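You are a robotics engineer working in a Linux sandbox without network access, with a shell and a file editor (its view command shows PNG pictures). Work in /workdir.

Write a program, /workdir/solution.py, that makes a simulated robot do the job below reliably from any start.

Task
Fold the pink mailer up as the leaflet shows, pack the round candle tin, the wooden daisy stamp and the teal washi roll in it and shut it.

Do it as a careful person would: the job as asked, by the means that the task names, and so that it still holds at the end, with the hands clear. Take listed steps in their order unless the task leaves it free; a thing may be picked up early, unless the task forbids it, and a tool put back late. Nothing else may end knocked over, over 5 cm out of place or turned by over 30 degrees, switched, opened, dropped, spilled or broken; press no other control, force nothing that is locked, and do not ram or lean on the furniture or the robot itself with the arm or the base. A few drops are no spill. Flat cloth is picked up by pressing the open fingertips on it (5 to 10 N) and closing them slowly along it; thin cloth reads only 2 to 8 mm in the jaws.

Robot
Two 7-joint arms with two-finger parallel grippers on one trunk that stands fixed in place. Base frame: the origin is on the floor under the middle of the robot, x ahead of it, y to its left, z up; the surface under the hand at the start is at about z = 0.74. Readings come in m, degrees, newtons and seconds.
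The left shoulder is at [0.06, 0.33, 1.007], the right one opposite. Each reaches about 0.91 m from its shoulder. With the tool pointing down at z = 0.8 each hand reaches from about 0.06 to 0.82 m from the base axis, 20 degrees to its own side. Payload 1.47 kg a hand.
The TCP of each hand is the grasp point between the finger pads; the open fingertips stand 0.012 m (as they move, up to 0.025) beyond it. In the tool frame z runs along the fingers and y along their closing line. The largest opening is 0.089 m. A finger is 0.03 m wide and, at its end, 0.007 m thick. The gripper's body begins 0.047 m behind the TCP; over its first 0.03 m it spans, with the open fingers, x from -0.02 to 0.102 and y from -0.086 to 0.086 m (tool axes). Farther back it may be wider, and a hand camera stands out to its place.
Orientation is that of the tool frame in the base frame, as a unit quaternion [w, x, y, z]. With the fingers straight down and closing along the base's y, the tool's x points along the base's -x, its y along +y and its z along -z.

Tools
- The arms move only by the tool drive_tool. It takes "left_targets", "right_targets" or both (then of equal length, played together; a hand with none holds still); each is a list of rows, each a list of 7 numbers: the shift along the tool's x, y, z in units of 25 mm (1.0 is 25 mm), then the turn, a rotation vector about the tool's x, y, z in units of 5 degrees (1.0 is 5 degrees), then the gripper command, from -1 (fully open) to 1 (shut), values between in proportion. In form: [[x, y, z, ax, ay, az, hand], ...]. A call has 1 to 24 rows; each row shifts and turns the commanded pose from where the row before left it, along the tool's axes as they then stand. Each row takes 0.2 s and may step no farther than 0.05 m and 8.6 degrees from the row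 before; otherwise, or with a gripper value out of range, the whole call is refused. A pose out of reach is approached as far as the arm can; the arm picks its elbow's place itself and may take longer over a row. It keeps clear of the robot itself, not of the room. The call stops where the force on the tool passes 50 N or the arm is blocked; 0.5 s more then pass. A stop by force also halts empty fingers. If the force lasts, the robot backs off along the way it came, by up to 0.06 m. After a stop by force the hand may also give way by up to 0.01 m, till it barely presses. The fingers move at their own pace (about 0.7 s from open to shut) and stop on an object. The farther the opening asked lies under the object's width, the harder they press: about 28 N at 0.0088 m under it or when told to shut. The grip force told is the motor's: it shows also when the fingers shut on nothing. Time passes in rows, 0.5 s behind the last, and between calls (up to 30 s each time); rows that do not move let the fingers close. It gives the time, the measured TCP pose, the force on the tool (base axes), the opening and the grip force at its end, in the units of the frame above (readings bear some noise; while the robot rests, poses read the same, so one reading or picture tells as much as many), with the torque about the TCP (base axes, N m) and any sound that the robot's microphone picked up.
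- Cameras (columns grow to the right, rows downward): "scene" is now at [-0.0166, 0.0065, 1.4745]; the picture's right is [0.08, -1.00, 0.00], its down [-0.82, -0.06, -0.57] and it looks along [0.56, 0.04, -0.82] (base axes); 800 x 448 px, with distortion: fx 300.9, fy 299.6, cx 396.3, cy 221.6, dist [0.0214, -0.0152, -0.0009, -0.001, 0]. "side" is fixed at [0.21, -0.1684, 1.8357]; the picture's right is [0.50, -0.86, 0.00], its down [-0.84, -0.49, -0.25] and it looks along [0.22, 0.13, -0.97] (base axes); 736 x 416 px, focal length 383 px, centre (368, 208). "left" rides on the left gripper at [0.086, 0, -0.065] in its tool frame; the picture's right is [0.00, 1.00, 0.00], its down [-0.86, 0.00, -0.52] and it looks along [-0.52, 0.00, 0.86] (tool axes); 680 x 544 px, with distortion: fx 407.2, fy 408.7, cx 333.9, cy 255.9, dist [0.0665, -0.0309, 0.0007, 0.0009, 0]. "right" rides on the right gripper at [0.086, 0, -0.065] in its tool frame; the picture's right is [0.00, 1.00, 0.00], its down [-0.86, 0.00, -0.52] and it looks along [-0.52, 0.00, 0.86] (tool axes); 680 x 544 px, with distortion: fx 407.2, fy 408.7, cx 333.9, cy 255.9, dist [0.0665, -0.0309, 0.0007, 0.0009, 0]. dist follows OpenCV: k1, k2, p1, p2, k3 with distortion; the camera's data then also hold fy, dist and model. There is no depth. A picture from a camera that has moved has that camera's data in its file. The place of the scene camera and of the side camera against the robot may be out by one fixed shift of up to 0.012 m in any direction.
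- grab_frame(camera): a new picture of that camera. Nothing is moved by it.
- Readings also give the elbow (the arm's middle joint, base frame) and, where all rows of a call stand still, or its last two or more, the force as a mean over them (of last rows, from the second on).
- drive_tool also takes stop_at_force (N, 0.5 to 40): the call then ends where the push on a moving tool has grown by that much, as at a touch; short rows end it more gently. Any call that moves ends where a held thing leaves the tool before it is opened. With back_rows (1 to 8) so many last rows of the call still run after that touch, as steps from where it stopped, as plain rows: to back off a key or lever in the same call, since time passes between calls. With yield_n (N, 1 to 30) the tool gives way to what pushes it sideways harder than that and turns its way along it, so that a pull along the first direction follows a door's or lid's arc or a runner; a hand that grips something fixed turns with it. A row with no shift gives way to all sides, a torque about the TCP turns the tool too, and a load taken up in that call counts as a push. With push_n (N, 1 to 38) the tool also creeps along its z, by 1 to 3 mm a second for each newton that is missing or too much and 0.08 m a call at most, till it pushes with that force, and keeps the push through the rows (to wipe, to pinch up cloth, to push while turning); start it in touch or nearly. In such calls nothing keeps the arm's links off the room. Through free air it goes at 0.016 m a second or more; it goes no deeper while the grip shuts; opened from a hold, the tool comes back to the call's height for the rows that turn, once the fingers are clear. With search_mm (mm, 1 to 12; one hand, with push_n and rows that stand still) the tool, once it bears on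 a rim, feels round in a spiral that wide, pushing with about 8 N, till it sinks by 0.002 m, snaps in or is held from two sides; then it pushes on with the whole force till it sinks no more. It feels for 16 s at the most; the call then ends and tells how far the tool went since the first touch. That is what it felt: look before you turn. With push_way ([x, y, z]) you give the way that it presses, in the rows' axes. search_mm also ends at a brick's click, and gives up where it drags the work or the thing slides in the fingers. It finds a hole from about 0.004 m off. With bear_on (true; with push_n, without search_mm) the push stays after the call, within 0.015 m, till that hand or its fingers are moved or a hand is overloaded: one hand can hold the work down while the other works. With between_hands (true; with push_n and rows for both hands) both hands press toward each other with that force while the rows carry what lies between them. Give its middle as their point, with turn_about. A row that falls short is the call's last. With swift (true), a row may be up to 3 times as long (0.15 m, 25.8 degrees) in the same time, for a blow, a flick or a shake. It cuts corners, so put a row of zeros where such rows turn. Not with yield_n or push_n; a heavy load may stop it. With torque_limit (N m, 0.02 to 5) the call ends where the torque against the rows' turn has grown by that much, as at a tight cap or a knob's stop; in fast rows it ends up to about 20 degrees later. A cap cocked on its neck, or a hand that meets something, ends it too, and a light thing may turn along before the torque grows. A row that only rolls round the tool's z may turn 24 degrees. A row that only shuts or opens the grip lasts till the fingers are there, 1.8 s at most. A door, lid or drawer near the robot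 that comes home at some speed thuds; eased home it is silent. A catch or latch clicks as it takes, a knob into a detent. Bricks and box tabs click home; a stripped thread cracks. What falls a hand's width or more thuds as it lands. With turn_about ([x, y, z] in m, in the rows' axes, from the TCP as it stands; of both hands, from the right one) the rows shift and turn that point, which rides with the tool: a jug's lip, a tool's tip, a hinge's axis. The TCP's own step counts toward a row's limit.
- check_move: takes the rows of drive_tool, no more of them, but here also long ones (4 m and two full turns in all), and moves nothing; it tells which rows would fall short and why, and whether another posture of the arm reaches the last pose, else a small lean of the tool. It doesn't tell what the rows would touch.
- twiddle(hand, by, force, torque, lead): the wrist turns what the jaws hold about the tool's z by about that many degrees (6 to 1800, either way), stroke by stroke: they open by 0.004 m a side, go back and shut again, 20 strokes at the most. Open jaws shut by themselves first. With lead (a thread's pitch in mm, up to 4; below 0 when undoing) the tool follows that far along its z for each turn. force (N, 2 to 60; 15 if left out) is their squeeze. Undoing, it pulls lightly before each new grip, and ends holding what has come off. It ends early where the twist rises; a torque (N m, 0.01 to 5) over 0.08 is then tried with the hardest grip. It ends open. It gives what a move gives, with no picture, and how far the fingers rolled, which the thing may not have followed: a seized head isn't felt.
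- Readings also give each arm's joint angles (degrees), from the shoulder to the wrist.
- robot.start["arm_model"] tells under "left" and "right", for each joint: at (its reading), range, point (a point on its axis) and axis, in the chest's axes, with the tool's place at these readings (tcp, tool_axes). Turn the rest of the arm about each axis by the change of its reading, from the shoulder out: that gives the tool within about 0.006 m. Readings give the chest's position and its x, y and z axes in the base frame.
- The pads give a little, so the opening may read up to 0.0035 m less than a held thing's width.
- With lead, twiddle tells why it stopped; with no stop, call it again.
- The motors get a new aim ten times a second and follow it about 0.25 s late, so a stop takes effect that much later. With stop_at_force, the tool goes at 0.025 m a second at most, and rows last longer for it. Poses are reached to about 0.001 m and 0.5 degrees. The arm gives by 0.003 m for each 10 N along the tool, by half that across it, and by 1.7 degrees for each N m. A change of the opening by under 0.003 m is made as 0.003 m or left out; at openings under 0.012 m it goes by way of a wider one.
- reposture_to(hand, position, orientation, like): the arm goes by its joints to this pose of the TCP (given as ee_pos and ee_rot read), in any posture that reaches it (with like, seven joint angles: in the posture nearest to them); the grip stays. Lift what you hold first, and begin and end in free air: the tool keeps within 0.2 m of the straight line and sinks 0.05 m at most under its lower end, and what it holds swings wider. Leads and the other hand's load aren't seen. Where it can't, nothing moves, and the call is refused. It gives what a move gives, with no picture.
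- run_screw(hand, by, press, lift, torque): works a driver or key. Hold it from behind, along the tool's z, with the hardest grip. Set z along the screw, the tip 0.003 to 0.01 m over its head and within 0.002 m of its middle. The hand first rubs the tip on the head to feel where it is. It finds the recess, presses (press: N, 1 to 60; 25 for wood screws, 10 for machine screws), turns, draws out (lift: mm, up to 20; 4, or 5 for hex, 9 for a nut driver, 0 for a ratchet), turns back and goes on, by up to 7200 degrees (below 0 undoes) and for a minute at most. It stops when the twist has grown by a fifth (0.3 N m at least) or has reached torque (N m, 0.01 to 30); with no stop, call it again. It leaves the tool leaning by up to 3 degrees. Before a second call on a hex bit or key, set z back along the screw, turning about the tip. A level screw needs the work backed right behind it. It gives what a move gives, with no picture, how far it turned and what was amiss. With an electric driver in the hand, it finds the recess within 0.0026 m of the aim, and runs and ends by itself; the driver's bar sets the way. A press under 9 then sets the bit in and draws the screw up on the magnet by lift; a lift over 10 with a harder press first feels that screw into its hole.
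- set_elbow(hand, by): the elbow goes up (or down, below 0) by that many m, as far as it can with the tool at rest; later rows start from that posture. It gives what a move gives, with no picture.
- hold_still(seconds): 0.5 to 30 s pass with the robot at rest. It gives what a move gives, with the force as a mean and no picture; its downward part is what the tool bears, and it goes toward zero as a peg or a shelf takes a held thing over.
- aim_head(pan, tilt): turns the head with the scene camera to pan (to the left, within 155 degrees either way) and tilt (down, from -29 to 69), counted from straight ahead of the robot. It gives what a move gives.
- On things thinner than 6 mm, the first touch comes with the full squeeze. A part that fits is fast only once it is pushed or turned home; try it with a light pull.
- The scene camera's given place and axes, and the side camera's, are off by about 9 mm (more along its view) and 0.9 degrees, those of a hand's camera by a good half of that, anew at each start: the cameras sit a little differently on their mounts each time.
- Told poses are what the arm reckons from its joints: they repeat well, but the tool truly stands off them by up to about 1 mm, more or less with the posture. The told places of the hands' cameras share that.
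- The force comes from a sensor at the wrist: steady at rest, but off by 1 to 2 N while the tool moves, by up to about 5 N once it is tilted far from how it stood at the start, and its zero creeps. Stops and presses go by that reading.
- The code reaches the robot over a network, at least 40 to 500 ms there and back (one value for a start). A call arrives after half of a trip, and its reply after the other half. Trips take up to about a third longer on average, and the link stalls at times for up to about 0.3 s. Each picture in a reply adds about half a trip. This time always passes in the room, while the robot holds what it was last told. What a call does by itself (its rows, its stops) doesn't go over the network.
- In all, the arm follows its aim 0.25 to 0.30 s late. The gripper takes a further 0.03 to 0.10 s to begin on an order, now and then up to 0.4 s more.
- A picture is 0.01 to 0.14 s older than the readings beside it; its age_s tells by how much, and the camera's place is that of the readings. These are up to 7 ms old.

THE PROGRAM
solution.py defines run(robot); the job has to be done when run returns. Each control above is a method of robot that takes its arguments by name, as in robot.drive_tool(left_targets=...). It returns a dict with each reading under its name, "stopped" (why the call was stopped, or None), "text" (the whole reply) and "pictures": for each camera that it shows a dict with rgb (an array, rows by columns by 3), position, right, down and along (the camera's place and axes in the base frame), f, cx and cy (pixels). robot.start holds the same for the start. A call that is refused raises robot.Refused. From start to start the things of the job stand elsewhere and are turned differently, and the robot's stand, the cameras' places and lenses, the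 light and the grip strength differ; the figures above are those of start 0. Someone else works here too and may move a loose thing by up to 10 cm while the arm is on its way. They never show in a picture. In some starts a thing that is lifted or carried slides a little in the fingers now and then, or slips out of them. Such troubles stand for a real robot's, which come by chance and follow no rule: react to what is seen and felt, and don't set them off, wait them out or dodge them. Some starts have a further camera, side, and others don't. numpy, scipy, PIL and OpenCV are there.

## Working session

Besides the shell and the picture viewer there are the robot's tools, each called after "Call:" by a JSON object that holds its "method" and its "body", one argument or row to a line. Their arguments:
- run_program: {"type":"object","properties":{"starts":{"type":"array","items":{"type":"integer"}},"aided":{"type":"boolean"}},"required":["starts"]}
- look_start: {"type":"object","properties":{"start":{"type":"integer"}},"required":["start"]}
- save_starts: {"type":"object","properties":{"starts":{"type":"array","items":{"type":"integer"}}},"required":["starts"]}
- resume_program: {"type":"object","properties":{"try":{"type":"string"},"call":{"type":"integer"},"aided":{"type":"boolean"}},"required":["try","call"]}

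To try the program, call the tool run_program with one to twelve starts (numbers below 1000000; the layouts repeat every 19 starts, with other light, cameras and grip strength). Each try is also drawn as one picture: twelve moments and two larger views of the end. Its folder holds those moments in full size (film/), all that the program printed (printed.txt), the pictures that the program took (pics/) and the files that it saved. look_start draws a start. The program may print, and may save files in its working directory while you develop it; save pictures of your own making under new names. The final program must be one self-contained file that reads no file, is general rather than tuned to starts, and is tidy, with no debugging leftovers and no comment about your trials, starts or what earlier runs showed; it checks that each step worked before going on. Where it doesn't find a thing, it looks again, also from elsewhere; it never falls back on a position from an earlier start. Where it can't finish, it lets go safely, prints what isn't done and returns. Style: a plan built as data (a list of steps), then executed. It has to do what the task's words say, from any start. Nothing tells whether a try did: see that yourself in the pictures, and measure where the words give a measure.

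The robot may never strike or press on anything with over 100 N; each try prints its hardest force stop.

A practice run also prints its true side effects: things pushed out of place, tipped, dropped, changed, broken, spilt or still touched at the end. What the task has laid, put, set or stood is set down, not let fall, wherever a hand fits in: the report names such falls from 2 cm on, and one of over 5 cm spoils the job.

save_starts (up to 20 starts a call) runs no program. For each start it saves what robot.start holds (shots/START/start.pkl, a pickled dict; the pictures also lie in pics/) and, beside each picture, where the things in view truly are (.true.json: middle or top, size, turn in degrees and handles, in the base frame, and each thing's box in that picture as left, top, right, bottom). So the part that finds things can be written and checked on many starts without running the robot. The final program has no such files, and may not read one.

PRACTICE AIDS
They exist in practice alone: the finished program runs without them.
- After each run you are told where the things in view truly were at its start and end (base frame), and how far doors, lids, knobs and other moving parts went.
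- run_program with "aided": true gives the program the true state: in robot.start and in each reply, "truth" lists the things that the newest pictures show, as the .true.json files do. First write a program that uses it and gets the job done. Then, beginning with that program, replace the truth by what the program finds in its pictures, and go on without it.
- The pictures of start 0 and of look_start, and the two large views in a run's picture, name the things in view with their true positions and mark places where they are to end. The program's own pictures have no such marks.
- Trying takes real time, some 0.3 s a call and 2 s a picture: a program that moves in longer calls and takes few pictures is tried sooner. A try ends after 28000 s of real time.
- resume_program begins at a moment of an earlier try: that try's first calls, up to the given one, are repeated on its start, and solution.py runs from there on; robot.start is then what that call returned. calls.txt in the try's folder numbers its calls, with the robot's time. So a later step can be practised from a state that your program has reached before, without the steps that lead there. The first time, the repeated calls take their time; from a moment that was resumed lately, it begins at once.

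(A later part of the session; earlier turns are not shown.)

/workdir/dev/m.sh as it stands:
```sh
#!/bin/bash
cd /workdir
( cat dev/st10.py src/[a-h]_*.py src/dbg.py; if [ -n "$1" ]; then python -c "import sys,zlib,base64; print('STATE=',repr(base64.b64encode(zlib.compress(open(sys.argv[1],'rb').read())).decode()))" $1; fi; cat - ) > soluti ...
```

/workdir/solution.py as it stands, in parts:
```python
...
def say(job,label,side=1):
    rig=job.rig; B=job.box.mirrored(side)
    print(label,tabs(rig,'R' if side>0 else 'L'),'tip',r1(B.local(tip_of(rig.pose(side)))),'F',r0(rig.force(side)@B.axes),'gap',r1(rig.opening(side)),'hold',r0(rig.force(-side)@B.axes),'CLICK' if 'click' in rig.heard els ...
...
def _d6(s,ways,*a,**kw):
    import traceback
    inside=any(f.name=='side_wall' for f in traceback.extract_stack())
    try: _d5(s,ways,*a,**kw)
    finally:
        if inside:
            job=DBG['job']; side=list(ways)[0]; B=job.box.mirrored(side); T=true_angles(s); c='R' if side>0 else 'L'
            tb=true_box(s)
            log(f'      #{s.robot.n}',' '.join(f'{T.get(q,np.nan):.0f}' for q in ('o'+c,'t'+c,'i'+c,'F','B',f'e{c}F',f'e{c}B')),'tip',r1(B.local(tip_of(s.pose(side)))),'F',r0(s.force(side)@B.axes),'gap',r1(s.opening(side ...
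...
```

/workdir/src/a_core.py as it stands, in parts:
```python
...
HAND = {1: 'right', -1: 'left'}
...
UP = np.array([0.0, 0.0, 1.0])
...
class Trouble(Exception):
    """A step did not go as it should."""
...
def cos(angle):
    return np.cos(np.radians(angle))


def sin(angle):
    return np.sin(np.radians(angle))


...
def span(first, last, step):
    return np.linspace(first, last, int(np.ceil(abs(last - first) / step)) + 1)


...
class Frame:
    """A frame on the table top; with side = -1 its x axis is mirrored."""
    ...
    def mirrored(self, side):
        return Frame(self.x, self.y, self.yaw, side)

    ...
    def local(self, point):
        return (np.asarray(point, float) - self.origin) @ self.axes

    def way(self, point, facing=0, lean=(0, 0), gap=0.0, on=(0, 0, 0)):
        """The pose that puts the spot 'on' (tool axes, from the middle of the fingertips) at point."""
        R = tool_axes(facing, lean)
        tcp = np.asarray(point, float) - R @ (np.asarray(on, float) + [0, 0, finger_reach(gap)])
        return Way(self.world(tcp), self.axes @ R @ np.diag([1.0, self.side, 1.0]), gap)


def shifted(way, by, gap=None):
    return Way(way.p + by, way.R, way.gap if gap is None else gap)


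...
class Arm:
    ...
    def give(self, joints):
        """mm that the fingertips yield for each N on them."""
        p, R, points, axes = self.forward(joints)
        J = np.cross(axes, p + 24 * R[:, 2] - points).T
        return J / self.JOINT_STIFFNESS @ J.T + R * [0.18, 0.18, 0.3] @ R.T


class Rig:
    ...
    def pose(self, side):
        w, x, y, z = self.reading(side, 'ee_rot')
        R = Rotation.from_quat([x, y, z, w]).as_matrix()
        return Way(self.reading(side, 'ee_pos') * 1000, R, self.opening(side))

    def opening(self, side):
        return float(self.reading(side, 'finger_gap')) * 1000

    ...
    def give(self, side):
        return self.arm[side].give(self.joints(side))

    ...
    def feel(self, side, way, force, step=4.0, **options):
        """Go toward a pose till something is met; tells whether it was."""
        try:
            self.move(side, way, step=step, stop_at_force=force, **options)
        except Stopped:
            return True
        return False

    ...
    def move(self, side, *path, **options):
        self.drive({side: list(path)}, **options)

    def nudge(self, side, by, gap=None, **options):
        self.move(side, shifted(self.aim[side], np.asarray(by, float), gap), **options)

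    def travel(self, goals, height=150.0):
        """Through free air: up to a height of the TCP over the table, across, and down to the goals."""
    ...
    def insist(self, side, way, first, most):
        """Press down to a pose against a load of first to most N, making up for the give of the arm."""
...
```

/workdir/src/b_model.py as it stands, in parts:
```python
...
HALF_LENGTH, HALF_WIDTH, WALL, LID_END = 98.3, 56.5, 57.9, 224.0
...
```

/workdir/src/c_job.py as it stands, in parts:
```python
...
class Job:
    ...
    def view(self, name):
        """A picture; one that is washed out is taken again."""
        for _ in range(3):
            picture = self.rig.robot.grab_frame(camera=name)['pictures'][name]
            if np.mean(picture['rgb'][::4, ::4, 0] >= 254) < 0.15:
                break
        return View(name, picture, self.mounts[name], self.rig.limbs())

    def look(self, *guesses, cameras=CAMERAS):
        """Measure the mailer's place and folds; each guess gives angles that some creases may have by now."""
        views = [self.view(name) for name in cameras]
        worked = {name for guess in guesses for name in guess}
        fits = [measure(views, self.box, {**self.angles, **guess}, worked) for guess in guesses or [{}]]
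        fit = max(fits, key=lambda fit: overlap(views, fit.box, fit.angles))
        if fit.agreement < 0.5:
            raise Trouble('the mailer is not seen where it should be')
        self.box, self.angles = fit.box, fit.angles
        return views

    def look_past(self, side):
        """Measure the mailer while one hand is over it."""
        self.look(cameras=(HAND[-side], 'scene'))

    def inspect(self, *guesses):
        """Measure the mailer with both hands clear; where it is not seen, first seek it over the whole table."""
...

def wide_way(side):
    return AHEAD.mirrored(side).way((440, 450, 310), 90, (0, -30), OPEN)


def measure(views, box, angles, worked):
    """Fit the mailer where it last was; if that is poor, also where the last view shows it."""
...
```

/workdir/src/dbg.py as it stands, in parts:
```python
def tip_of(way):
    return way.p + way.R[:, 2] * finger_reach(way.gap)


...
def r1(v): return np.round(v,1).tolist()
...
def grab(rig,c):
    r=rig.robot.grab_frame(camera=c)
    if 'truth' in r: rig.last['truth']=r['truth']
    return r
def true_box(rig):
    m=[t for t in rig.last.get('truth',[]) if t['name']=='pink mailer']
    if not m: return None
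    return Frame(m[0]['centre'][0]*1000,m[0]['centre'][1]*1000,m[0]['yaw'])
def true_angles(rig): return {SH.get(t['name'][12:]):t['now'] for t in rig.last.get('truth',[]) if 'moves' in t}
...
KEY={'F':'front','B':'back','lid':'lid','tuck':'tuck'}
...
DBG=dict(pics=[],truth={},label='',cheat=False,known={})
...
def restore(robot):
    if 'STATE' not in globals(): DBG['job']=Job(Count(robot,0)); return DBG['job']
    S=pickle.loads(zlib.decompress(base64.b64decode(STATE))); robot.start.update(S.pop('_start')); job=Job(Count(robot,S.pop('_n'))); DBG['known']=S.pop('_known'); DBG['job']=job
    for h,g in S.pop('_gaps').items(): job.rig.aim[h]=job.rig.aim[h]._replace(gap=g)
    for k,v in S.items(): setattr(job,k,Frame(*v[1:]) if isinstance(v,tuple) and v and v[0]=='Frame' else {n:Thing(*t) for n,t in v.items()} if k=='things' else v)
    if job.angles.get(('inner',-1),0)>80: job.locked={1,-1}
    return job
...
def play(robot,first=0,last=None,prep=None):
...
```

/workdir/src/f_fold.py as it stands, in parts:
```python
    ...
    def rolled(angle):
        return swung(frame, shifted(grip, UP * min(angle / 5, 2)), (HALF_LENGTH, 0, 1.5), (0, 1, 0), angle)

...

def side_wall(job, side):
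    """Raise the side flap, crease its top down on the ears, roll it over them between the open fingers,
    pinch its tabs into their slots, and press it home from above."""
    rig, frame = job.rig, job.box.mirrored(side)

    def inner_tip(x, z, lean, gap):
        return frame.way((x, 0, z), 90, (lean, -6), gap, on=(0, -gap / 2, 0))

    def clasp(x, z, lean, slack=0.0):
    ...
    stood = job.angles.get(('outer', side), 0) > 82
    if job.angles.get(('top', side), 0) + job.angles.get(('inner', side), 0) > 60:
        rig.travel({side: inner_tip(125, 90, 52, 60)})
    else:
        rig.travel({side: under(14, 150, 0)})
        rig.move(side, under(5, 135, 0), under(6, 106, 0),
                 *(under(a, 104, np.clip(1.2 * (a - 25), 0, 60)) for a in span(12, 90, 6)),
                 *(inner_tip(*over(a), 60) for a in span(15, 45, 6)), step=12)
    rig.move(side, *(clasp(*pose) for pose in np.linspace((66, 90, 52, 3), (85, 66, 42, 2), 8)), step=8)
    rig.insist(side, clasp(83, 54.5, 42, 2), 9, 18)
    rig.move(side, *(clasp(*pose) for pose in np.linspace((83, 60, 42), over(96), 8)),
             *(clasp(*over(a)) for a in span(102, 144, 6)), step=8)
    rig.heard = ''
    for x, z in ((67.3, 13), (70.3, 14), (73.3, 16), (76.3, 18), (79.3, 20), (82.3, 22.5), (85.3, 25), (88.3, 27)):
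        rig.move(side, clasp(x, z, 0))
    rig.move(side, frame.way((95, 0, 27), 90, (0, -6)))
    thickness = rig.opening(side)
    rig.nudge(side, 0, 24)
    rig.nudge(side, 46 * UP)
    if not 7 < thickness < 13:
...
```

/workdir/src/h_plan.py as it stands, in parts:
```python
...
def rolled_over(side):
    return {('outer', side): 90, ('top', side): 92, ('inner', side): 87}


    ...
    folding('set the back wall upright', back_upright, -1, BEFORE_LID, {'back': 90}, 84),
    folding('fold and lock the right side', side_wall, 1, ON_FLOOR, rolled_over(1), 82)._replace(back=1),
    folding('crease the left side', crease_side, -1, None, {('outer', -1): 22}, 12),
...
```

Call:
{"method": "resume_program", "body": {
  "try": "113_start35",
  "call": 384,
  "aided": true
}}

```text
start 35: the program ran to its end; ended at 733 s after 21 calls; force stops 0; side effects: wj mailer is still touched; picture: runs/116_start35/film.png
truly, at the start (base frame, m): pink mailer middle [0.554, 0.228, 0.741], turned 167.0 degrees; round candle tin middle [0.346, -0.069, 0.751], turned -93.0 degrees; pink mailer inside top [0.553, 0.224, 0.743], turned 167.0 degrees; wooden daisy stamp middle [0.499, 0.418, 0.749], turned 177.0 degrees; washi roll middle [0.433, -0.118, 0.748], turned -134.0 degrees; washi roll middle [0.42, 0.46, 0.748], turned 0.0 degrees; pink mailer right front ear middle [0.456, 0.336, 0.741], turned to -0.0 degrees (shut 90.0, open 0.0); pink mailer tuck flap middle [0.499, -0.016, 0.741], turned to -0.0 degrees (shut 90.0, open 0.0); pink mailer front wall middle [0.573, 0.311, 0.741], turned to 0.0 degrees (shut 90.0, open 0.0); pink mailer lid middle [0.517, 0.063, 0.741], turned to -0.0 degrees (shut 90.0, open 0.0); pink mailer right lid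 wing middle [0.411, 0.086, 0.741], turned to 0.0 degrees (shut 90.0, open 0.0); pink mailer right outer wall middle [0.43, 0.256, 0.741], turned to -0.0 degrees (shut 90.0, open 0.0); pink mailer right wall top middle [0.398, 0.263, 0.741], turned to 0.0 degrees (shut 90.0, open 0.0); pink mailer right inner wall middle [0.367, 0.27, 0.741], turned to 0.0 degrees (shut 90.0, open 0.0); leaflet middle [0.723, 0.582, 0.873], turned -86.0 degrees; pink mailer back wall middle [0.535, 0.145, 0.741], turned to -0.0 degrees (shut 90.0, open 0.0)
truly, at the end (base frame, m): pink mailer middle [0.501, 0.019, 0.741], turned -90.0 degrees; round candle tin middle [0.359, -0.293, 0.751], turned -95.0 degrees; pink mailer inside top [0.505, 0.019, 0.743], turned -90.0 degrees; wooden daisy stamp middle [0.499, 0.418, 0.749], turned 177.0 degrees; washi roll middle [0.454, -0.293, 0.748], turned -135.0 degrees; pink mailer right inner wall middle [0.502, -0.097, 0.802], turned to 66.1 degrees (shut 90.0, open 0.0); pink mailer front wall middle [0.441, 0.019, 0.77], turned to 83.3 degrees (shut 90.0, open 0.0); pink mailer back wall middle [0.561, 0.02, 0.77], turned to 83.5 degrees (shut 90.0, open 0.0); pink mailer left front ear middle [0.466, 0.116, 0.772], turned to 86.3 degrees (shut 90.0, open 0.0); pink mailer right wall top middle [0.502, -0.122, 0.785], turned to 40.8 degrees (shut 90.0, open 0.0); pink mailer left back ear middle [0.536, 0.117, 0.772], turned to 83.6 degrees (shut 90.0, open 0.0); pink mailer right front ear middle [0.466, -0.081, 0.772], turned to 78.8 degrees (shut 90.0, open 0.0); pink mailer right back ear middle [0.537, -0.08, 0.772], turned to 79.0 degrees (shut 90.0, open 0.0); pink mailer right outer wall middle [0.502, -0.1, 0.761], turned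 to 42.9 degrees (shut 90.0, open 0.0); pink mailer right lid wing middle [0.601, -0.088, 0.841], turned to 0.8 degrees (shut 90.0, open 0.0); pink mailer left outer wall middle [0.5, 0.147, 0.742], turned to 0.2 degrees (shut 90.0, open 0.0)
truly, parts that move: pink mailer right front ear turns from 90 (shut) to 0 (open) degrees: -0 at the start, -74.4 to 153.2 on the way, 78.8 at the end; pink mailer tuck flap turns from 90 (shut) to 0 (open) degrees: -0 at the start, -0 to -0 on the way, 0 at the end; pink mailer front wall turns from 90 (shut) to 0 (open) degrees: 0 at the start, 0 to 160.1 on the way, 83.3 at the end; pink mailer lid turns from 90 (shut) to 0 (open) degrees: -0 at the start, -65.2 to 8.5 on the way, -34.7 at the end; pink mailer right lid wing turns from 90 (shut) to 0 (open) degrees: 0 at the start, 0 to 1.7 on the way, 0.8 at the end; pink mailer right outer wall turns from 90 (shut) to 0 (open) degrees: -0 at the start, -0 to 90.7 on the way, 42.9 at the end; pink mailer right wall top turns from 90 (shut) to 0 (open) degrees: 0 at the start, 0 to 78.1 on the way, 40.8 at the end; pink mailer right inner wall turns from 90 (shut) to 0 (open) degrees: 0 at the start, 0 to 114.6 on the way, 66.1 at the end
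start o=48.8 t=nan i=63.9 F=83.1 B=85.0 x=nan z=nan tip [191.6, 18.7, 245.8] F [0, 0, 0] gap 88.4 hold [-1, 0, 26] 
[-20.0, -5.6, 5.9]
end o=42.9 t=40.8 i=66.1 F=83.3 B=83.5 x=-5.78 z=76.54 tip [94.6, 0.4, 81.4] F [0, 0, 0] gap 0.0 hold [0, 0, 25]
```

```bash
cd /workdir; python3 - <<'E'
import cv2,numpy as np
P='runs/113_start35/pics/'
names=['384_right','388_left','395_left','408_right','411_right','418_right']
ims=[]
for n in names:
    im=cv2.imread(P+n+'.png')
    c=cv2.resize(im,(510,408),interpolation=cv2.INTER_AREA); cv2.putText(c,n,(5,20),0,0.6,(0,255,0),2); ims.append(c)
cv2.imwrite('v/b.png',np.vstack([np.hstack(ims[:3]),np.hstack(ims[3:])]))
E
(cat dev/exp1.txt dev/swlog.txt; cat <<'E'
def run(robot):
    job=restore(robot); rig=job.rig; side=1; rig.bearing.add(-1); rig.aim[-1]=rig.aim[-1]._replace(gap=13)
    print(robot.start['text'][:900])
    for c in ('left','scene','right'): grab(rig,c)
    rig.last['truth']=list(DBG['truth'].values()); job.box=true_box(rig); say(job,'start')
    print(r1(job.box.local(tip_of(rig.pose(-1)))),[ (t['centre'],t['tilt']) for t in rig.last['truth'] if t['name']=='pink mailer'])
E
) | dev/m.sh runs/114_start30/state267.pkl
```

```text
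(no output)
```

View /workdir/v/b.png

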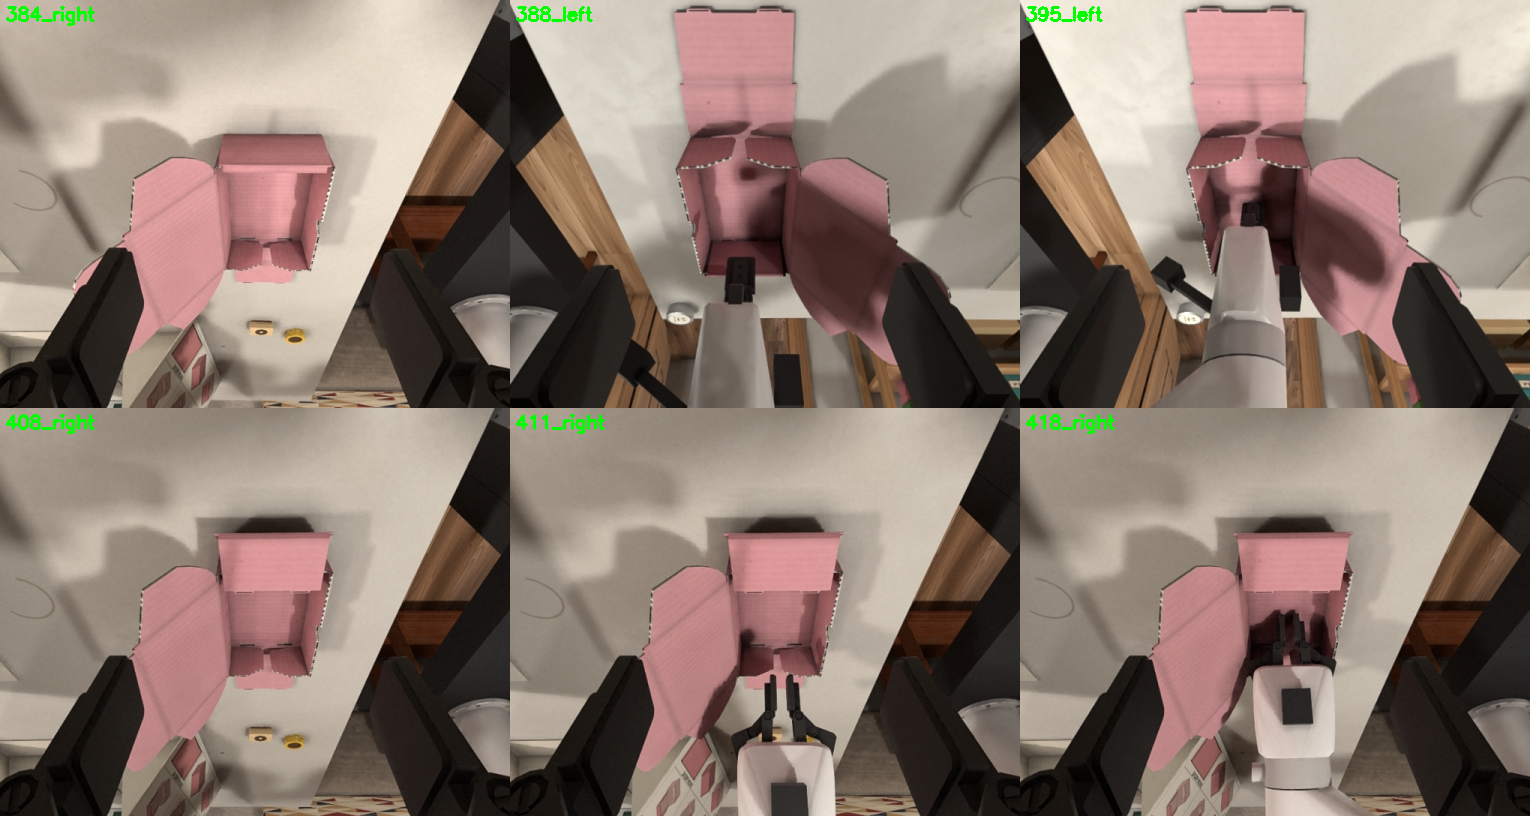

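Call:
{"method": "resume_program", "body": {
  "try": "112_start30",
  "call": 292,
  "aided": true
}}

```text
start 30: the program ran to its end; ended at 533 s after 3 calls; force stops 0; side effects: wj mailer is still touched; wj mailer right side is still touched; wj mailer right inner is still touched; picture: runs/117_start30/film.png
truly, at the start (base frame, m): pink mailer middle [0.483, -0.113, 0.741], turned -77.0 degrees; round candle tin middle [0.626, -0.289, 0.751], turned 100.0 degrees; pink mailer inside top [0.486, -0.112, 0.743], turned -77.0 degrees; wooden daisy stamp middle [0.54, 0.377, 0.749], turned 7.0 degrees; washi roll middle [0.392, -0.318, 0.748], turned -69.0 degrees; pink mailer left inner wall middle [0.44, 0.074, 0.741], turned to 0.0 degrees (shut 90.0, open 0.0); pink mailer left wall top middle [0.447, 0.043, 0.741], turned to 0.0 degrees (shut 90.0, open 0.0); pink mailer left outer wall middle [0.454, 0.011, 0.741], turned to -0.0 degrees (shut 90.0, open 0.0); pink mailer left back ear middle [0.538, 0.023, 0.741], turned to 0.0 degrees (shut 90.0, open 0.0); pink mailer right inner wall middle [0.525, -0.3, 0.741], turned to 0.0 degrees (shut 90.0, open 0.0); pink mailer right wall top middle [0.518, -0.269, 0.741], turned to 0.0 degrees (shut 90.0, open 0.0); pink mailer left lid wing middle [0.625, 0.03, 0.741], turned to 0.0 degrees (shut 90.0, open 0.0); pink mailer left front ear middle [0.374, -0.015, 0.741], turned to -0.0 degrees (shut 90.0, open 0.0); pink mailer right outer wall middle [0.511, -0.237, 0.741], turned to -0.0 degrees (shut 90.0, open 0.0); pink mailer right back ear middle [0.591, -0.211, 0.741], turned to 0.0 degrees (shut 90.0, open 0.0); pink mailer right front ear middle [0.427, -0.248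, 0.741], turned to -0.0 degrees (shut 90.0, open 0.0)
truly, at the end (base frame, m): pink mailer middle [0.494, -0.074, 0.744], turned -92.0 degrees; round candle tin middle [0.643, -0.3, 0.751], turned 100.0 degrees; pink mailer inside top [0.498, -0.074, 0.745], turned -92.0 degrees; wooden daisy stamp middle [0.54, 0.377, 0.749], turned 7.0 degrees; washi roll middle [0.392, -0.381, 0.748], turned -69.0 degrees; pink mailer right inner wall middle [0.492, -0.165, 0.778], turned to 109.7 degrees (shut 90.0, open 0.0); pink mailer right outer wall middle [0.491, -0.171, 0.775], turned to 89.9 degrees (shut 90.0, open 0.0); pink mailer right wall top middle [0.492, -0.167, 0.805], turned to 70.4 degrees (shut 90.0, open 0.0); pink mailer right front ear middle [0.458, -0.167, 0.775], turned to 89.5 degrees (shut 90.0, open 0.0); pink mailer right back ear middle [0.525, -0.169, 0.775], turned to 89.5 degrees (shut 90.0, open 0.0); pink mailer left front ear middle [0.463, 0.027, 0.771], turned to 80.9 degrees (shut 90.0, open 0.0); pink mailer left back ear middle [0.531, 0.024, 0.771], turned to 81.4 degrees (shut 90.0, open 0.0); pink mailer front wall middle [0.436, -0.071, 0.772], turned to 85.9 degrees (shut 90.0, open 0.0); pink mailer back wall middle [0.553, -0.075, 0.773], turned to 86.0 degrees (shut 90.0, open 0.0); pink mailer left outer wall middle [0.498, 0.054, 0.742], turned to 1.4 degrees (shut 90.0, open 0.0); pink mailer right lid wing middle [0.585, -0.182, 0.849], turned to 1.3 degrees (shut 90.0, open 0.0)
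truly, parts that move: pink mailer left inner wall turns from 90 (shut) to 0 (open) degrees: 0 at the start, 0 to 0 on the way, -0 at the end; pink mailer left wall top turns from 90 (shut) to 0 (open) degrees: 0 at the start, 0 to 0.1 on the way, 0.1 at the end; pink mailer left outer wall turns from 90 (shut) to 0 (open) degrees: -0 at the start, -0 to 3.9 on the way, 1.4 at the end; pink mailer left back ear turns from 90 (shut) to 0 (open) degrees: 0 at the start, -64.4 to 159.8 on the way, 81.4 at the end; pink mailer right inner wall turns from 90 (shut) to 0 (open) degrees: 0 at the start, 0 to 109.7 on the way, 109.7 at the end; pink mailer right wall top turns from 90 (shut) to 0 (open) degrees: 0 at the start, 0 to 98.3 on the way, 70.4 at the end; pink mailer left lid wing turns from 90 (shut) to 0 (open) degrees: 0 at the start, 0 to 0.2 on the way, 0.2 at the end; pink mailer left front ear turns from 90 (shut) to 0 (open) degrees: -0 at the start, -77.1 to 159.4 on the way, 80.9 at the end
time: 532.5
left_ee_pos: [0.491, -0.0274, 0.771]
left_ee_rot: [0.14, 0.707, 0.68, -0.134]
left_wrist_force: [-3.6, 0.7, 23.0]
left_still pressing with: 22.6
left_wrist_torque: [0.1, 0.13, -0.08]
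left_finger_gap: 0.0149
left_finger_force: 2.5
left_joint angles: [18.7, 29.6, 18.5, 119.0, 25.8, 21.9, 98.5]
left_elbow: [0.2331, 0.2541, 1.237]
right_ee_pos: [0.4882, -0.1685, 0.7887]
right_ee_rot: [0.008, 0.998, -0.017, 0.052]
right_wrist_force: [0.8, -1.8, -7.6]
right_wrist_torque: [-0.38, 0.54, 0.08]
right_finger_gap: 0.0092
right_finger_force: 27.7
right_joint angles: [40.4, 13.7, -18.4, 136.0, 2.4, 25.9, 22.5]
right_elbow: [0.16, -0.2662, 1.2801]
right joints allow a turn about the tool's z of: [190.0, -210.0]
chest position: [-0.0003, 0.0001, 1.0069]
chest axes: [[1.0, 0.0, 0.0003], [0.0, 1.0, 0.0], [-0.0003, 0.0, 1.0]]
head pan, tilt: [0.0, 51.9]
start o=89.9 t=70.4 i=109.7 F=85.9 B=86.0 x=-6.39 z=3.83 tip [95.0, 0.1, 23.8] F [2, 1, -8] gap 9.2 hold [-1, -4, 23] 
[-36.9, -4.3, 7.7] [([0.494, -0.074, 0.744], 1)]
```

```bash
cd /workdir; cut -c1-190 runs/116_start35/log.txt
```

```text
      #289 49 44 64 83 85 80 82 tip [143.0, 1.0, 66.2] F [0, 0, 0] gap 60.4 hold [-20.0, -5.6, 6.1] [0, 1, 24] [0.0, 0.0, 0.0]
      #290 85 44 64 82 83 88 89 tip [94.0, 0.9, 59.8] F [1, 0, 0] gap 23.6 hold [-20.0, -5.7, 5.8] [0, 1, 24] [0.0, 0.0, 0.0]
      #291 86 52 90 83 83 89 89 tip [91.9, -0.8, 42.9] F [-2, 1, 4] gap 25.2 hold [-20.0, -5.7, 5.8] [0, 1, 24] [0.0, 0.0, 0.0]
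      #292 87 60 87 83 83 89 89 tip [82.4, 0.0, 21.1] F [1, 0, 2] gap 36.0 hold [-20.0, -5.7, 5.8] [0, 1, 23] [0.0, 0.0, 0.0]
      #293 88 63 92 83 83 89 89 tip [84.1, 0.2, 13.7] F [0, 0, 1] gap 32.4 hold [-20.0, -5.7, 5.8] [0, 1, 24] [0.0, 0.0, 0.0]
      #294 88 63 95 83 83 89 89 tip [85.6, 0.1, 14.9] F [-1, 0, 0] gap 29.1 hold [-20.0, -5.7, 5.8] [0, 0, 24] [0.0, 0.0, 0.0]
      #295 88 63 98 83 83 89 89 tip [87.3, 0.3, 16.4] F [-1, 0, 0] gap 26.4 hold [-20.0, -5.7, 5.8] [0, 0, 25] [0.0, 0.0, 0.0]
      #296 89 63 100 83 83 89 89 tip [88.7, 0.2, 18.9] F [-1, 1, 0] gap 23.6 hold [-20.1, -5.7, 5.9] [-1, 0, 25] [0.0, 0.0, 0.0]
      #297 89 63 102 83 83 89 89 tip [90.0, 0.3, 20.1] F [-1, -1, 0] gap 21.2 hold [-20.1, -5.7, 5.9] [-1, 0, 25] [0.0, 0.0, 0.0]
      #298 89 63 104 83 83 89 89 tip [91.6, 0.1, 23.1] F [-2, 0, 0] gap 18.4 hold [-20.1, -5.7, 5.9] [-1, 0, 24] [0.0, 0.0, 0.0]
      #299 90 64 108 83 83 89 89 tip [92.9, 0.1, 25.6] F [-2, -1, 0] gap 14.9 hold [-20.1, -5.7, 5.9] [0, 0, 24] [0.0, 0.0, 0.0]
      #300 90 64 112 83 83 90 90 tip [94.6, 0.1, 26.5] F [-2, 1, -1] gap 12.4 hold [-20.1, -5.7, 5.9] [0, 0, 25] [0.0, 0.0, 0.0]
      #301 90 65 115 83 83 90 90 tip [94.5, -0.1, 27.0] F [-3, 1, 0] gap 9.2 hold [-20.0, -5.7, 5.9] [-1, 0, 24] [0.0, 0.0, 0.0]
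      #302 89 65 103 83 83 89 89 tip [95.3, 0.7, 27.5] F [-1, 0, 1] gap 24.4 hold [-20.0, -5.7, 5.9] [0, 0, 24] [0.0, 0.0, 0.0]
      #303 53 44 67 83 83 81 82 tip [95.4, 0.7, 72.8] F [0, 0, 0] gap 24.4 hold [-20.0, -5.8, 5.9] [-1, 0, 24] [0.0, 0.0, 0.0]
      #304 41 45 70 83 83 78 78 tip [95.1, 0.7, 71.2] F [0, 0, 0] gap 0.0 hold [-20.0, -5.8, 5.9] [-1, 0, 24] [0.0, 0.0, 0.0]
      #305 41 40 81 83 84 80 79 tip [93.9, 0.9, 64.0] F [-1, -1, 32] gap 0.0 hold [-20.0, -5.7, 5.9] [0, 1, 24] [0.0, 0.0, 0.0]
      #306 43 41 66 83 84 79 79 tip [94.6, 0.4, 81.4] F [0, 0, 0] gap 0.0 hold [-20.0, -5.8, 5.9] [0, 0, 25] [0.0, 0.0, 0.0]
```

```bash
cd /workdir; python3 - <<'E'
p='src/f_fold.py'; s=open(p).read()
a=s.index("def side_wall(job, side):")
new='''def tabs_click(job, side, height):
    """Pinch the double wall at a height, which brings its tabs to their slots, bear down so that they stay there,
    and press the wall home from above; tells whether it clicked."""
    rig, frame = job.rig, job.box.mirrored(side)
    pinch, top = frame.way((95, 0, height), 90, (0, -6)), frame.way((95, 0, 61), 90, (0, -3))
    if rig.aim[side].p[2] > top.p[2]:
        rig.nudge(side, 0, 24)
        if rig.feel(side, shifted(pinch, 0, 24), 8):
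            raise Trouble('the side has sprung back')
    rig.move(side, pinch)
    if not 7 < rig.opening(side) < 13:
        raise Trouble('the inner wall did not come down against the ears')
    rig.feel(side, shifted(pinch, -12 * UP), 15, 2)
    rig.nudge(side, 0, 24)
    rig.move(side, shifted(pinch, (73 - height) * UP, 24))
    rig.move(side, shifted(top, 12 * UP, 24), shifted(top, 10 * UP))
    rig.move(side, top, shifted(top, -28 * rig.give(side) @ UP), step=4)
    rig.move(side, top, shifted(top, 20 * UP), step=8)
    return 'click' in rig.heard


def side_wall(job, side):
    """Raise the side flap, crease its top down on the ears, roll it over them between the open fingers,
    and lock its tabs in their slots."""
    rig, frame = job.rig, job.box.mirrored(side)

    def inner_tip(x, z, lean, gap):
        return frame.way((x, 0, z), 90, (lean, -6), gap, on=(0, -gap / 2, 0))

    def clasp(x, z, lean, slack=0.0):
        """The inner fingertip at x and z, the outer one against the upright wall."""
        return inner_tip(x, z, lean, (HALF_LENGTH + 2 + slack - x) / cos(lean))

    def under(angle, radius, gap):
        return inner_tip(HALF_LENGTH + radius * cos(angle), radius * sin(angle), 42, gap)

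    def over(angle):
        reach, top = np.interp(angle, (110, 150), (40, 47)), min(max(angle / 2, angle - 12), 98)
        return (HALF_LENGTH - 6.9 * sin(top) - reach * sin(angle) + 1.5 * cos(angle),
                59.5 + 6.9 * cos(top) + reach * cos(angle) + 1.5 * sin(angle), np.interp(angle, (60, 150), (42, 3)))

    stood = job.angles.get(('outer', side), 0) > 82
    if job.rolled(side):
        rig.travel({side: inner_tip(125, 90, 52, 60)})
    else:
        rig.travel({side: under(14, 150, 0)})
        rig.move(side, under(5, 135, 0), under(6, 106, 0),
                 *(under(a, 104, np.clip(1.2 * (a - 25), 0, 60)) for a in span(12, 90, 6)),
                 *(inner_tip(*over(a), 60) for a in span(15, 45, 6)), step=12)
    x, z = (93, 58) if job.rolled(side) else (83, 54.5)
    rig.move(side, *(clasp(*pose) for pose in np.linspace((66, 90, 52, 3), (x + 2, z + 11.5, 42, 2), 8)), step=8)
    rig.insist(side, clasp(x, z, 42, 2), 9, 18)
    rig.move(side, *(clasp(*pose) for pose in np.linspace((x, z + 5.5, 42), over(96), 8)),
             *(clasp(*over(a)) for a in span(102, 144, 6)), step=8)
    rig.heard = ''
    for x, z in ((67.3, 13), (70.3, 14), (73.3, 16), (76.3, 18), (79.3, 20), (82.3, 22.5), (85.3, 25), (88.3, 27)):
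        rig.move(side, clasp(x, z, 0))
    if any(tabs_click(job, side, height) for height in (27, 14, 14)) or stood:
        job.locked.add(side)
'''
open(p,'w').write(s[:a]+new)
p='src/c_job.py'; s=open(p).read()
s=s.replace('''        views = [self.view(name) for name in cameras]
        worked = {name for guess in guesses for name in guess}
        fits = [measure(views, self.box, {**self.angles, **guess}, worked) for guess in guesses or [{}]]
''','''        views = [self.view(name) for name in cameras]
        guesses = list(guesses or [{}])
        guesses += [guesses[0] | sprung_back(side) for side in set(HAND) - self.locked if self.rolled(side)]
        worked = {name for guess in guesses for name in guess}
        fits = [measure(views, self.box, self.angles | guess, worked) for guess in guesses]
''')
s=s.replace('''    def look_past(self, side):''','''    def rolled(self, side):
        """Whether a side flap has been rolled over; till it is locked, it may spring back at any time."""
        return self.angles.get(('top', side), 0) + self.angles.get(('inner', side), 0) > 60

    def look_past(self, side):''')
s=s.replace('''def wide_way(side):''','''def sprung_back(side):
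    return {('outer', side): 49, ('top', side): 40, ('inner', side): 65}


def wide_way(side):''')
open(p,'w').write(s)
E
sed -i "s/inside=any(f.name=='side_wall'/inside=any(f.name in('side_wall','tabs_click')/" dev/swlog.txt
(cat dev/exp1.txt dev/swlog.txt; cat <<'E'
def run(robot):
    job=restore(robot); rig=job.rig; side=1; rig.bearing.add(-1); rig.aim[-1]=rig.aim[-1]._replace(gap=13)
    for c in ('left','scene','right'): grab(rig,c)
    rig.last['truth']=list(DBG['truth'].values()); job.box=true_box(rig); say(job,'start')
    job.angles={KEY[k]:v for k,v in true_angles(rig).items() if k}
    try: side_wall(job,1)
    except Trouble as e: print(e)
    say(job,'end'); print(job.locked)
E
) | dev/m.sh runs/114_start35/state285.pkl
```

```text
(no output)
```

Call:
{"method": "resume_program", "body": {
  "try": "113_start35",
  "call": 384,
  "aided": true
}}

```text
start 35: the program ran to its end; ended at 741 s after 24 calls; force stops 0; side effects: wj mailer is still touched; wj mailer right inner is still touched; picture: runs/118_start35/film.png
truly, at the start (base frame, m): pink mailer middle [0.554, 0.228, 0.741], turned 167.0 degrees; round candle tin middle [0.346, -0.069, 0.751], turned -93.0 degrees; pink mailer inside top [0.553, 0.224, 0.743], turned 167.0 degrees; wooden daisy stamp middle [0.499, 0.418, 0.749], turned 177.0 degrees; washi roll middle [0.433, -0.118, 0.748], turned -134.0 degrees; washi roll middle [0.42, 0.46, 0.748], turned 0.0 degrees; pink mailer right front ear middle [0.456, 0.336, 0.741], turned to -0.0 degrees (shut 90.0, open 0.0); pink mailer tuck flap middle [0.499, -0.016, 0.741], turned to -0.0 degrees (shut 90.0, open 0.0); pink mailer front wall middle [0.573, 0.311, 0.741], turned to 0.0 degrees (shut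 90.0, open 0.0); pink mailer lid middle [0.517, 0.063, 0.741], turned to -0.0 degrees (shut 90.0, open 0.0); pink mailer right lid wing middle [0.411, 0.086, 0.741], turned to 0.0 degrees (shut 90.0, open 0.0); pink mailer right outer wall middle [0.43, 0.256, 0.741], turned to -0.0 degrees (shut 90.0, open 0.0); pink mailer right wall top middle [0.398, 0.263, 0.741], turned to 0.0 degrees (shut 90.0, open 0.0); pink mailer right inner wall middle [0.367, 0.27, 0.741], turned to 0.0 degrees (shut 90.0, open 0.0); leaflet middle [0.723, 0.582, 0.873], turned -86.0 degrees; pink mailer back wall middle [0.535, 0.145, 0.741], turned to -0.0 degrees (shut 90.0, open 0.0)
truly, at the end (base frame, m): pink mailer middle [0.501, 0.019, 0.741], turned -90.0 degrees; round candle tin middle [0.359, -0.293, 0.751], turned -95.0 degrees; pink mailer inside top [0.505, 0.019, 0.743], turned -90.0 degrees; wooden daisy stamp middle [0.499, 0.418, 0.749], turned 177.0 degrees; washi roll middle [0.454, -0.293, 0.748], turned -135.0 degrees; pink mailer right inner wall middle [0.502, -0.096, 0.795], turned to 73.5 degrees (shut 90.0, open 0.0); pink mailer front wall middle [0.441, 0.019, 0.77], turned to 82.9 degrees (shut 90.0, open 0.0); pink mailer right front ear middle [0.466, -0.081, 0.772], turned to 77.7 degrees (shut 90.0, open 0.0); pink mailer right wall top middle [0.502, -0.123, 0.783], turned to 46.8 degrees (shut 90.0, open 0.0); pink mailer right back ear middle [0.537, -0.08, 0.772], turned to 78.2 degrees (shut 90.0, open 0.0); pink mailer right outer wall middle [0.502, -0.101, 0.761], turned to 40.7 degrees (shut 90.0, open 0.0); pink mailer back wall middle [0.561, 0.02, 0.77], turned to 83.4 degrees (shut 90.0, open 0.0); pink mailer left front ear middle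 [0.465, 0.116, 0.772], turned to 86.3 degrees (shut 90.0, open 0.0); pink mailer left back ear middle [0.536, 0.117, 0.772], turned to 83.6 degrees (shut 90.0, open 0.0); pink mailer left outer wall middle [0.5, 0.147, 0.742], turned to 0.2 degrees (shut 90.0, open 0.0); pink mailer right lid wing middle [0.602, -0.088, 0.841], turned to 0.8 degrees (shut 90.0, open 0.0)
truly, parts that move: pink mailer right front ear turns from 90 (shut) to 0 (open) degrees: -0 at the start, -0 to 89.6 on the way, 77.7 at the end; pink mailer tuck flap turns from 90 (shut) to 0 (open) degrees: -0 at the start, -0 to -0 on the way, -0 at the end; pink mailer front wall turns from 90 (shut) to 0 (open) degrees: 0 at the start, 0 to 83.1 on the way, 82.9 at the end; pink mailer lid turns from 90 (shut) to 0 (open) degrees: -0 at the start, -34.7 to -0 on the way, -34.7 at the end; pink mailer right lid wing turns from 90 (shut) to 0 (open) degrees: 0 at the start, 0 to 0.8 on the way, 0.8 at the end; pink mailer right outer wall turns from 90 (shut) to 0 (open) degrees: -0 at the start, -0 to 90.1 on the way, 40.7 at the end; pink mailer right wall top turns from 90 (shut) to 0 (open) degrees: 0 at the start, 0 to 66.6 on the way, 46.8 at the end; pink mailer right inner wall turns from 90 (shut) to 0 (open) degrees: 0 at the start, 0 to 113.4 on the way, 73.5 at the end
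start o=48.8 t=nan i=63.9 F=83.1 B=85.0 x=nan z=nan tip [191.6, 18.7, 245.8] F [0, 0, 0] gap 88.4 hold [-1, 0, 26] 
the side has sprung back
end o=40.6 t=46.8 i=73.5 F=82.9 B=83.4 x=-9.32 z=64.59 tip [95.1, -0.2, 59.7] F [1, -1, 2] gap 24.0 hold [-1, 0, 25] 
set()
```

```bash
cd /workdir; cut -c1-150 $(ls -dt runs/*/ | head -1)log.txt
```

```text
      #289 49 44 64 83 85 80 82 tip [143.5, 1.2, 66.5] F [0, 0, 0] gap 60.4 hold [-20.1, -5.6, 6.1] [0, 2, 23] [0.0, 0.0, 0.0]
      #290 84 44 64 82 83 88 88 tip [99.3, 0.6, 66.9] F [1, 0, 1] gap 10.0 hold [-20.0, -5.7, 5.8] [0, 1, 24] [0.0, 0.0, 0.0]
      #291 87 63 78 82 83 89 89 tip [95.7, -0.2, 55.0] F [-1, 0, 12] gap 15.2 hold [-20.0, -5.7, 5.8] [0, 1, 23] [0.0, 0.0, 0.0]
      #292 88 59 88 82 83 89 89 tip [82.2, 0.3, 20.2] F [-1, 0, 0] gap 37.2 hold [-20.0, -5.7, 5.8] [0, 1, 24] [0.0, 0.0, 0.0]
      #293 88 61 93 82 83 89 89 tip [83.6, 0.2, 12.7] F [0, 0, 0] gap 33.5 hold [-19.9, -5.6, 5.8] [0, 0, 24] [0.0, 0.0, 0.0]
      #294 89 62 96 82 83 89 89 tip [85.0, 0.4, 14.1] F [1, -1, -1] gap 29.1 hold [-19.9, -5.6, 5.8] [0, 0, 24] [0.0, 0.0, 0.0]
      #295 89 62 98 82 83 89 89 tip [86.3, 0.3, 15.4] F [1, 0, -1] gap 26.8 hold [-19.9, -5.6, 5.8] [0, 0, 24] [0.0, 0.0, 0.0]
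      #296 89 63 100 82 83 89 89 tip [87.8, 0.2, 17.8] F [1, 0, -1] gap 23.2 hold [-19.9, -5.6, 5.8] [0, 0, 24] [1.0, -0.0, 0.0]
      #297 89 63 101 82 83 89 89 tip [89.0, 0.7, 20.4] F [1, 0, 0] gap 21.2 hold [-19.9, -5.6, 5.8] [0, 0, 24] [1.0, -0.0, 0.0]
      #298 89 64 104 82 83 89 89 tip [90.6, 0.3, 22.1] F [1, -1, -2] gap 17.6 hold [-19.9, -5.6, 5.8] [0, 0, 24] [1.0, -0.0, 0.0]
      #299 90 65 106 82 83 89 89 tip [92.4, 0.9, 25.4] F [1, 1, 1] gap 14.4 hold [-19.9, -5.6, 5.8] [0, 0, 24] [1.0, -0.0, 0.0]
      #300 90 66 110 82 83 90 90 tip [93.7, -0.1, 25.3] F [0, 0, -2] gap 11.6 hold [-19.9, -5.6, 5.8] [0, 0, 24] [1.0, -0.0, 0.0]
      #301 90 67 113 82 83 90 90 tip [94.5, 0.1, 25.4] F [-1, 1, -1] gap 9.6 hold [-19.9, -5.6, 5.8] [0, 0, 24] [1.0, -0.0, 0.0]
      #302 90 66 113 82 83 90 90 tip [94.4, 0.0, 25.4] F [-1, 1, 0] gap 9.2 hold [-20.0, -5.7, 5.8] [0, 0, 24] [1.0, -0.0, 0.0]
      #303 89 65 101 82 83 89 89 tip [94.1, -0.3, 25.8] F [-1, 0, 1] gap 24.8 hold [-20.0, -5.7, 5.8] [0, 0, 24] [1.0, -0.0, 0.0]
      #304 54 44 67 82 83 81 82 tip [95.5, 0.1, 71.8] F [0, 0, 0] gap 24.4 hold [-20.0, -5.7, 5.9] [-1, 0, 24] [0.0, 0.0, 0.0]
      #305 40 44 71 82 83 78 78 tip [95.6, -0.1, 70.9] F [0, 0, 0] gap 0.0 hold [-20.1, -5.7, 5.9] [0, 0, 24] [0.0, 0.0, 0.0]
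      #306 41 41 80 82 84 81 78 tip [93.8, 0.0, 64.1] F [-2, -2, 33] gap 0.0 hold [-20.1, -5.7, 5.9] [0, 0, 25] [0.0, 0.0, 0.0]
      #307 43 41 67 83 83 78 79 tip [95.0, -0.5, 81.6] F [0, 0, 0] gap 0.0 hold [-20.0, -5.6, 5.8] [-1, -1, 26] [0.0, 0.0, 0.0]
      #308 43 41 67 83 83 78 79 tip [95.1, -0.7, 81.2] F [0, 0, 0] gap 24.0 hold [-20.0, -5.6, 5.8] [-1, 0, 26] [0.0, 0.0, 0.0]
      #309 41 47 74 83 83 78 78 tip [95.1, -0.2, 59.7] F [1, -1, 2] gap 24.0 hold [-20.0, -5.6, 5.8] [-1, 0, 25] [0.0, 0.0, 0.0]
```

```bash
cd /workdir; python3 - <<'E'
p='src/f_fold.py'; s=open(p).read()
s=s.replace('''    x, z = (93, 58) if job.rolled(side) else (83, 54.5)
    rig.move(side, *(clasp(*pose) for pose in np.linspace((66, 90, 52, 3), (x + 2, z + 11.5, 42, 2), 8)), step=8)
    rig.insist(side, clasp(x, z, 42, 2), 9, 18)
    rig.move(side, *(clasp(*pose) for pose in np.linspace((x, z + 5.5, 42), over(96), 8)),
''','''    rig.move(side, *(clasp(*pose) for pose in np.linspace((66, 90, 52, 3), (85, 66, 42, 2), 8)), step=8)
    rig.insist(side, clasp(83, 54.5, 42, 2), 9, 18)
    rig.move(side, *(clasp(*pose) for pose in np.linspace((83, 60, 42), over(96), 8)),
''')
open(p,'w').write(s)
p='src/h_plan.py'; s=open(p).read()
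s=s.replace("rolled_over(1), 82)._replace(back=1)","rolled_over(1), 82)._replace(back=2)")
open(p,'w').write(s)
E
grep -n "job.failed\|\.failed" src/[a-h]*.py
(cat dev/exp1.txt dev/swlog.txt; cat <<'E'
def prep(job):
    job.rig.bearing.add(-1); job.rig.aim[-1]=job.rig.aim[-1]._replace(gap=13)
    job.angles.update(rolled_over(1)); job.box=Frame(499,17,-89.5); job.inspect(); print({k:round(v) for k,v in job.angles.items() if k[1]==1})
def run(robot): play(robot,9,14,prep)
E
) | dev/m.sh runs/114_start35/state285.pkl
```

```text
src/c_job.py:19:        self.locked, self.set_down, self.failed = set(), set(), 0
src/e_pack.py:253:    return job.failed >= 2 or (name in job.set_down and abs(x - BERTHS[name].x) < 6 and -12 < y < 20)
src/h_plan.py:106:        job.angles_before, job.failed = dict(job.angles), failures[number]
```

Call:
{"method": "resume_program", "body": {
  "try": "113_start35",
  "call": 384,
  "aided": true
}}

```text
start 35: the program ran to its end; ended at 1249 s after 329 calls; force stops 0; side effects: none; picture: runs/119_start35/film.png
truly, at the start (base frame, m): pink mailer middle [0.554, 0.228, 0.741], turned 167.0 degrees; round candle tin middle [0.346, -0.069, 0.751], turned -93.0 degrees; pink mailer inside top [0.553, 0.224, 0.743], turned 167.0 degrees; wooden daisy stamp middle [0.499, 0.418, 0.749], turned 177.0 degrees; washi roll middle [0.433, -0.118, 0.748], turned -134.0 degrees; washi roll middle [0.42, 0.46, 0.748], turned 0.0 degrees; pink mailer right front ear middle [0.456, 0.336, 0.741], turned to -0.0 degrees (shut 90.0, open 0.0); pink mailer tuck flap middle [0.499, -0.016, 0.741], turned to -0.0 degrees (shut 90.0, open 0.0); pink mailer front wall middle [0.573, 0.311, 0.741], turned to 0.0 degrees (shut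 90.0, open 0.0); pink mailer lid middle [0.517, 0.063, 0.741], turned to -0.0 degrees (shut 90.0, open 0.0); pink mailer right lid wing middle [0.411, 0.086, 0.741], turned to 0.0 degrees (shut 90.0, open 0.0); pink mailer right outer wall middle [0.43, 0.256, 0.741], turned to -0.0 degrees (shut 90.0, open 0.0); pink mailer right wall top middle [0.398, 0.263, 0.741], turned to 0.0 degrees (shut 90.0, open 0.0); pink mailer right inner wall middle [0.367, 0.27, 0.741], turned to 0.0 degrees (shut 90.0, open 0.0); leaflet middle [0.723, 0.582, 0.873], turned -86.0 degrees; pink mailer back wall middle [0.535, 0.145, 0.741], turned to -0.0 degrees (shut 90.0, open 0.0)
truly, at the end (base frame, m): pink mailer middle [0.502, 0.021, 0.741], turned -87.0 degrees; round candle tin middle [0.359, -0.293, 0.751], turned -95.0 degrees; pink mailer inside top [0.506, 0.022, 0.743], turned -87.0 degrees; wooden daisy stamp middle [0.499, 0.418, 0.749], turned 177.0 degrees; washi roll middle [0.454, -0.293, 0.748], turned -135.0 degrees; pink mailer left lid wing middle [0.591, 0.134, 0.844], turned to 0.1 degrees (shut 90.0, open 0.0); pink mailer right lid wing middle [0.602, -0.082, 0.844], turned to 0.8 degrees (shut 90.0, open 0.0); pink mailer right inner wall middle [0.508, -0.094, 0.8], turned to 68.4 degrees (shut 90.0, open 0.0); pink mailer right wall top middle [0.51, -0.119, 0.785], turned to 43.8 degrees (shut 90.0, open 0.0); pink mailer tuck flap middle [0.645, 0.029, 0.907], turned to 0.0 degrees (shut 90.0, open 0.0); pink mailer left back ear middle [0.531, 0.121, 0.771], turned to 83.7 degrees (shut 90.0, open 0.0); pink mailer right back ear middle [0.541, -0.075, 0.771], turned to 82.4 degrees (shut 90.0, open 0.0); pink mailer right outer wall middle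 [0.509, -0.098, 0.761], turned to 43.1 degrees (shut 90.0, open 0.0); pink mailer right front ear middle [0.474, -0.078, 0.771], turned to 82.3 degrees (shut 90.0, open 0.0); pink mailer left front ear middle [0.464, 0.116, 0.771], turned to 86.1 degrees (shut 90.0, open 0.0); pink mailer lid middle [0.596, 0.026, 0.843], turned to -34.4 degrees (shut 90.0, open 0.0)
truly, parts that move: pink mailer right front ear turns from 90 (shut) to 0 (open) degrees: -0 at the start, -0 to 89.7 on the way, 82.3 at the end; pink mailer tuck flap turns from 90 (shut) to 0 (open) degrees: -0 at the start, -0 to -0 on the way, 0 at the end; pink mailer front wall turns from 90 (shut) to 0 (open) degrees: 0 at the start, 0 to 90.3 on the way, 86.7 at the end; pink mailer lid turns from 90 (shut) to 0 (open) degrees: -0 at the start, -34.7 to -0 on the way, -34.4 at the end; pink mailer right lid wing turns from 90 (shut) to 0 (open) degrees: 0 at the start, 0 to 0.8 on the way, 0.8 at the end; pink mailer right outer wall turns from 90 (shut) to 0 (open) degrees: -0 at the start, -0 to 90.2 on the way, 43.1 at the end; pink mailer right wall top turns from 90 (shut) to 0 (open) degrees: 0 at the start, 0 to 67.3 on the way, 43.8 at the end; pink mailer right inner wall turns from 90 (shut) to 0 (open) degrees: 0 at the start, 0 to 115.2 on the way, 68.4 at the end
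{('ear', 1, -1): 88, ('ear', 1, 1): 90, ('outer', 1): 48, ('top', 1): 47, ('inner', 1): 55, ('wing', 1): 0}
fold and lock the right side: the side has sprung back
   (call 360 )
fold and lock the right side: not so yet
fold and lock the right side: the side has sprung back
   (call 442 )
fold and lock the right side: not so yet
fold and lock the right side: the side has sprung back
   (call 520 )
fold and lock the right side: not so yet
fold and lock the right side: the side has sprung back
   (call 604 )
fold and lock the right side: not so yet
FAILED at fold and lock the right side call 614
```

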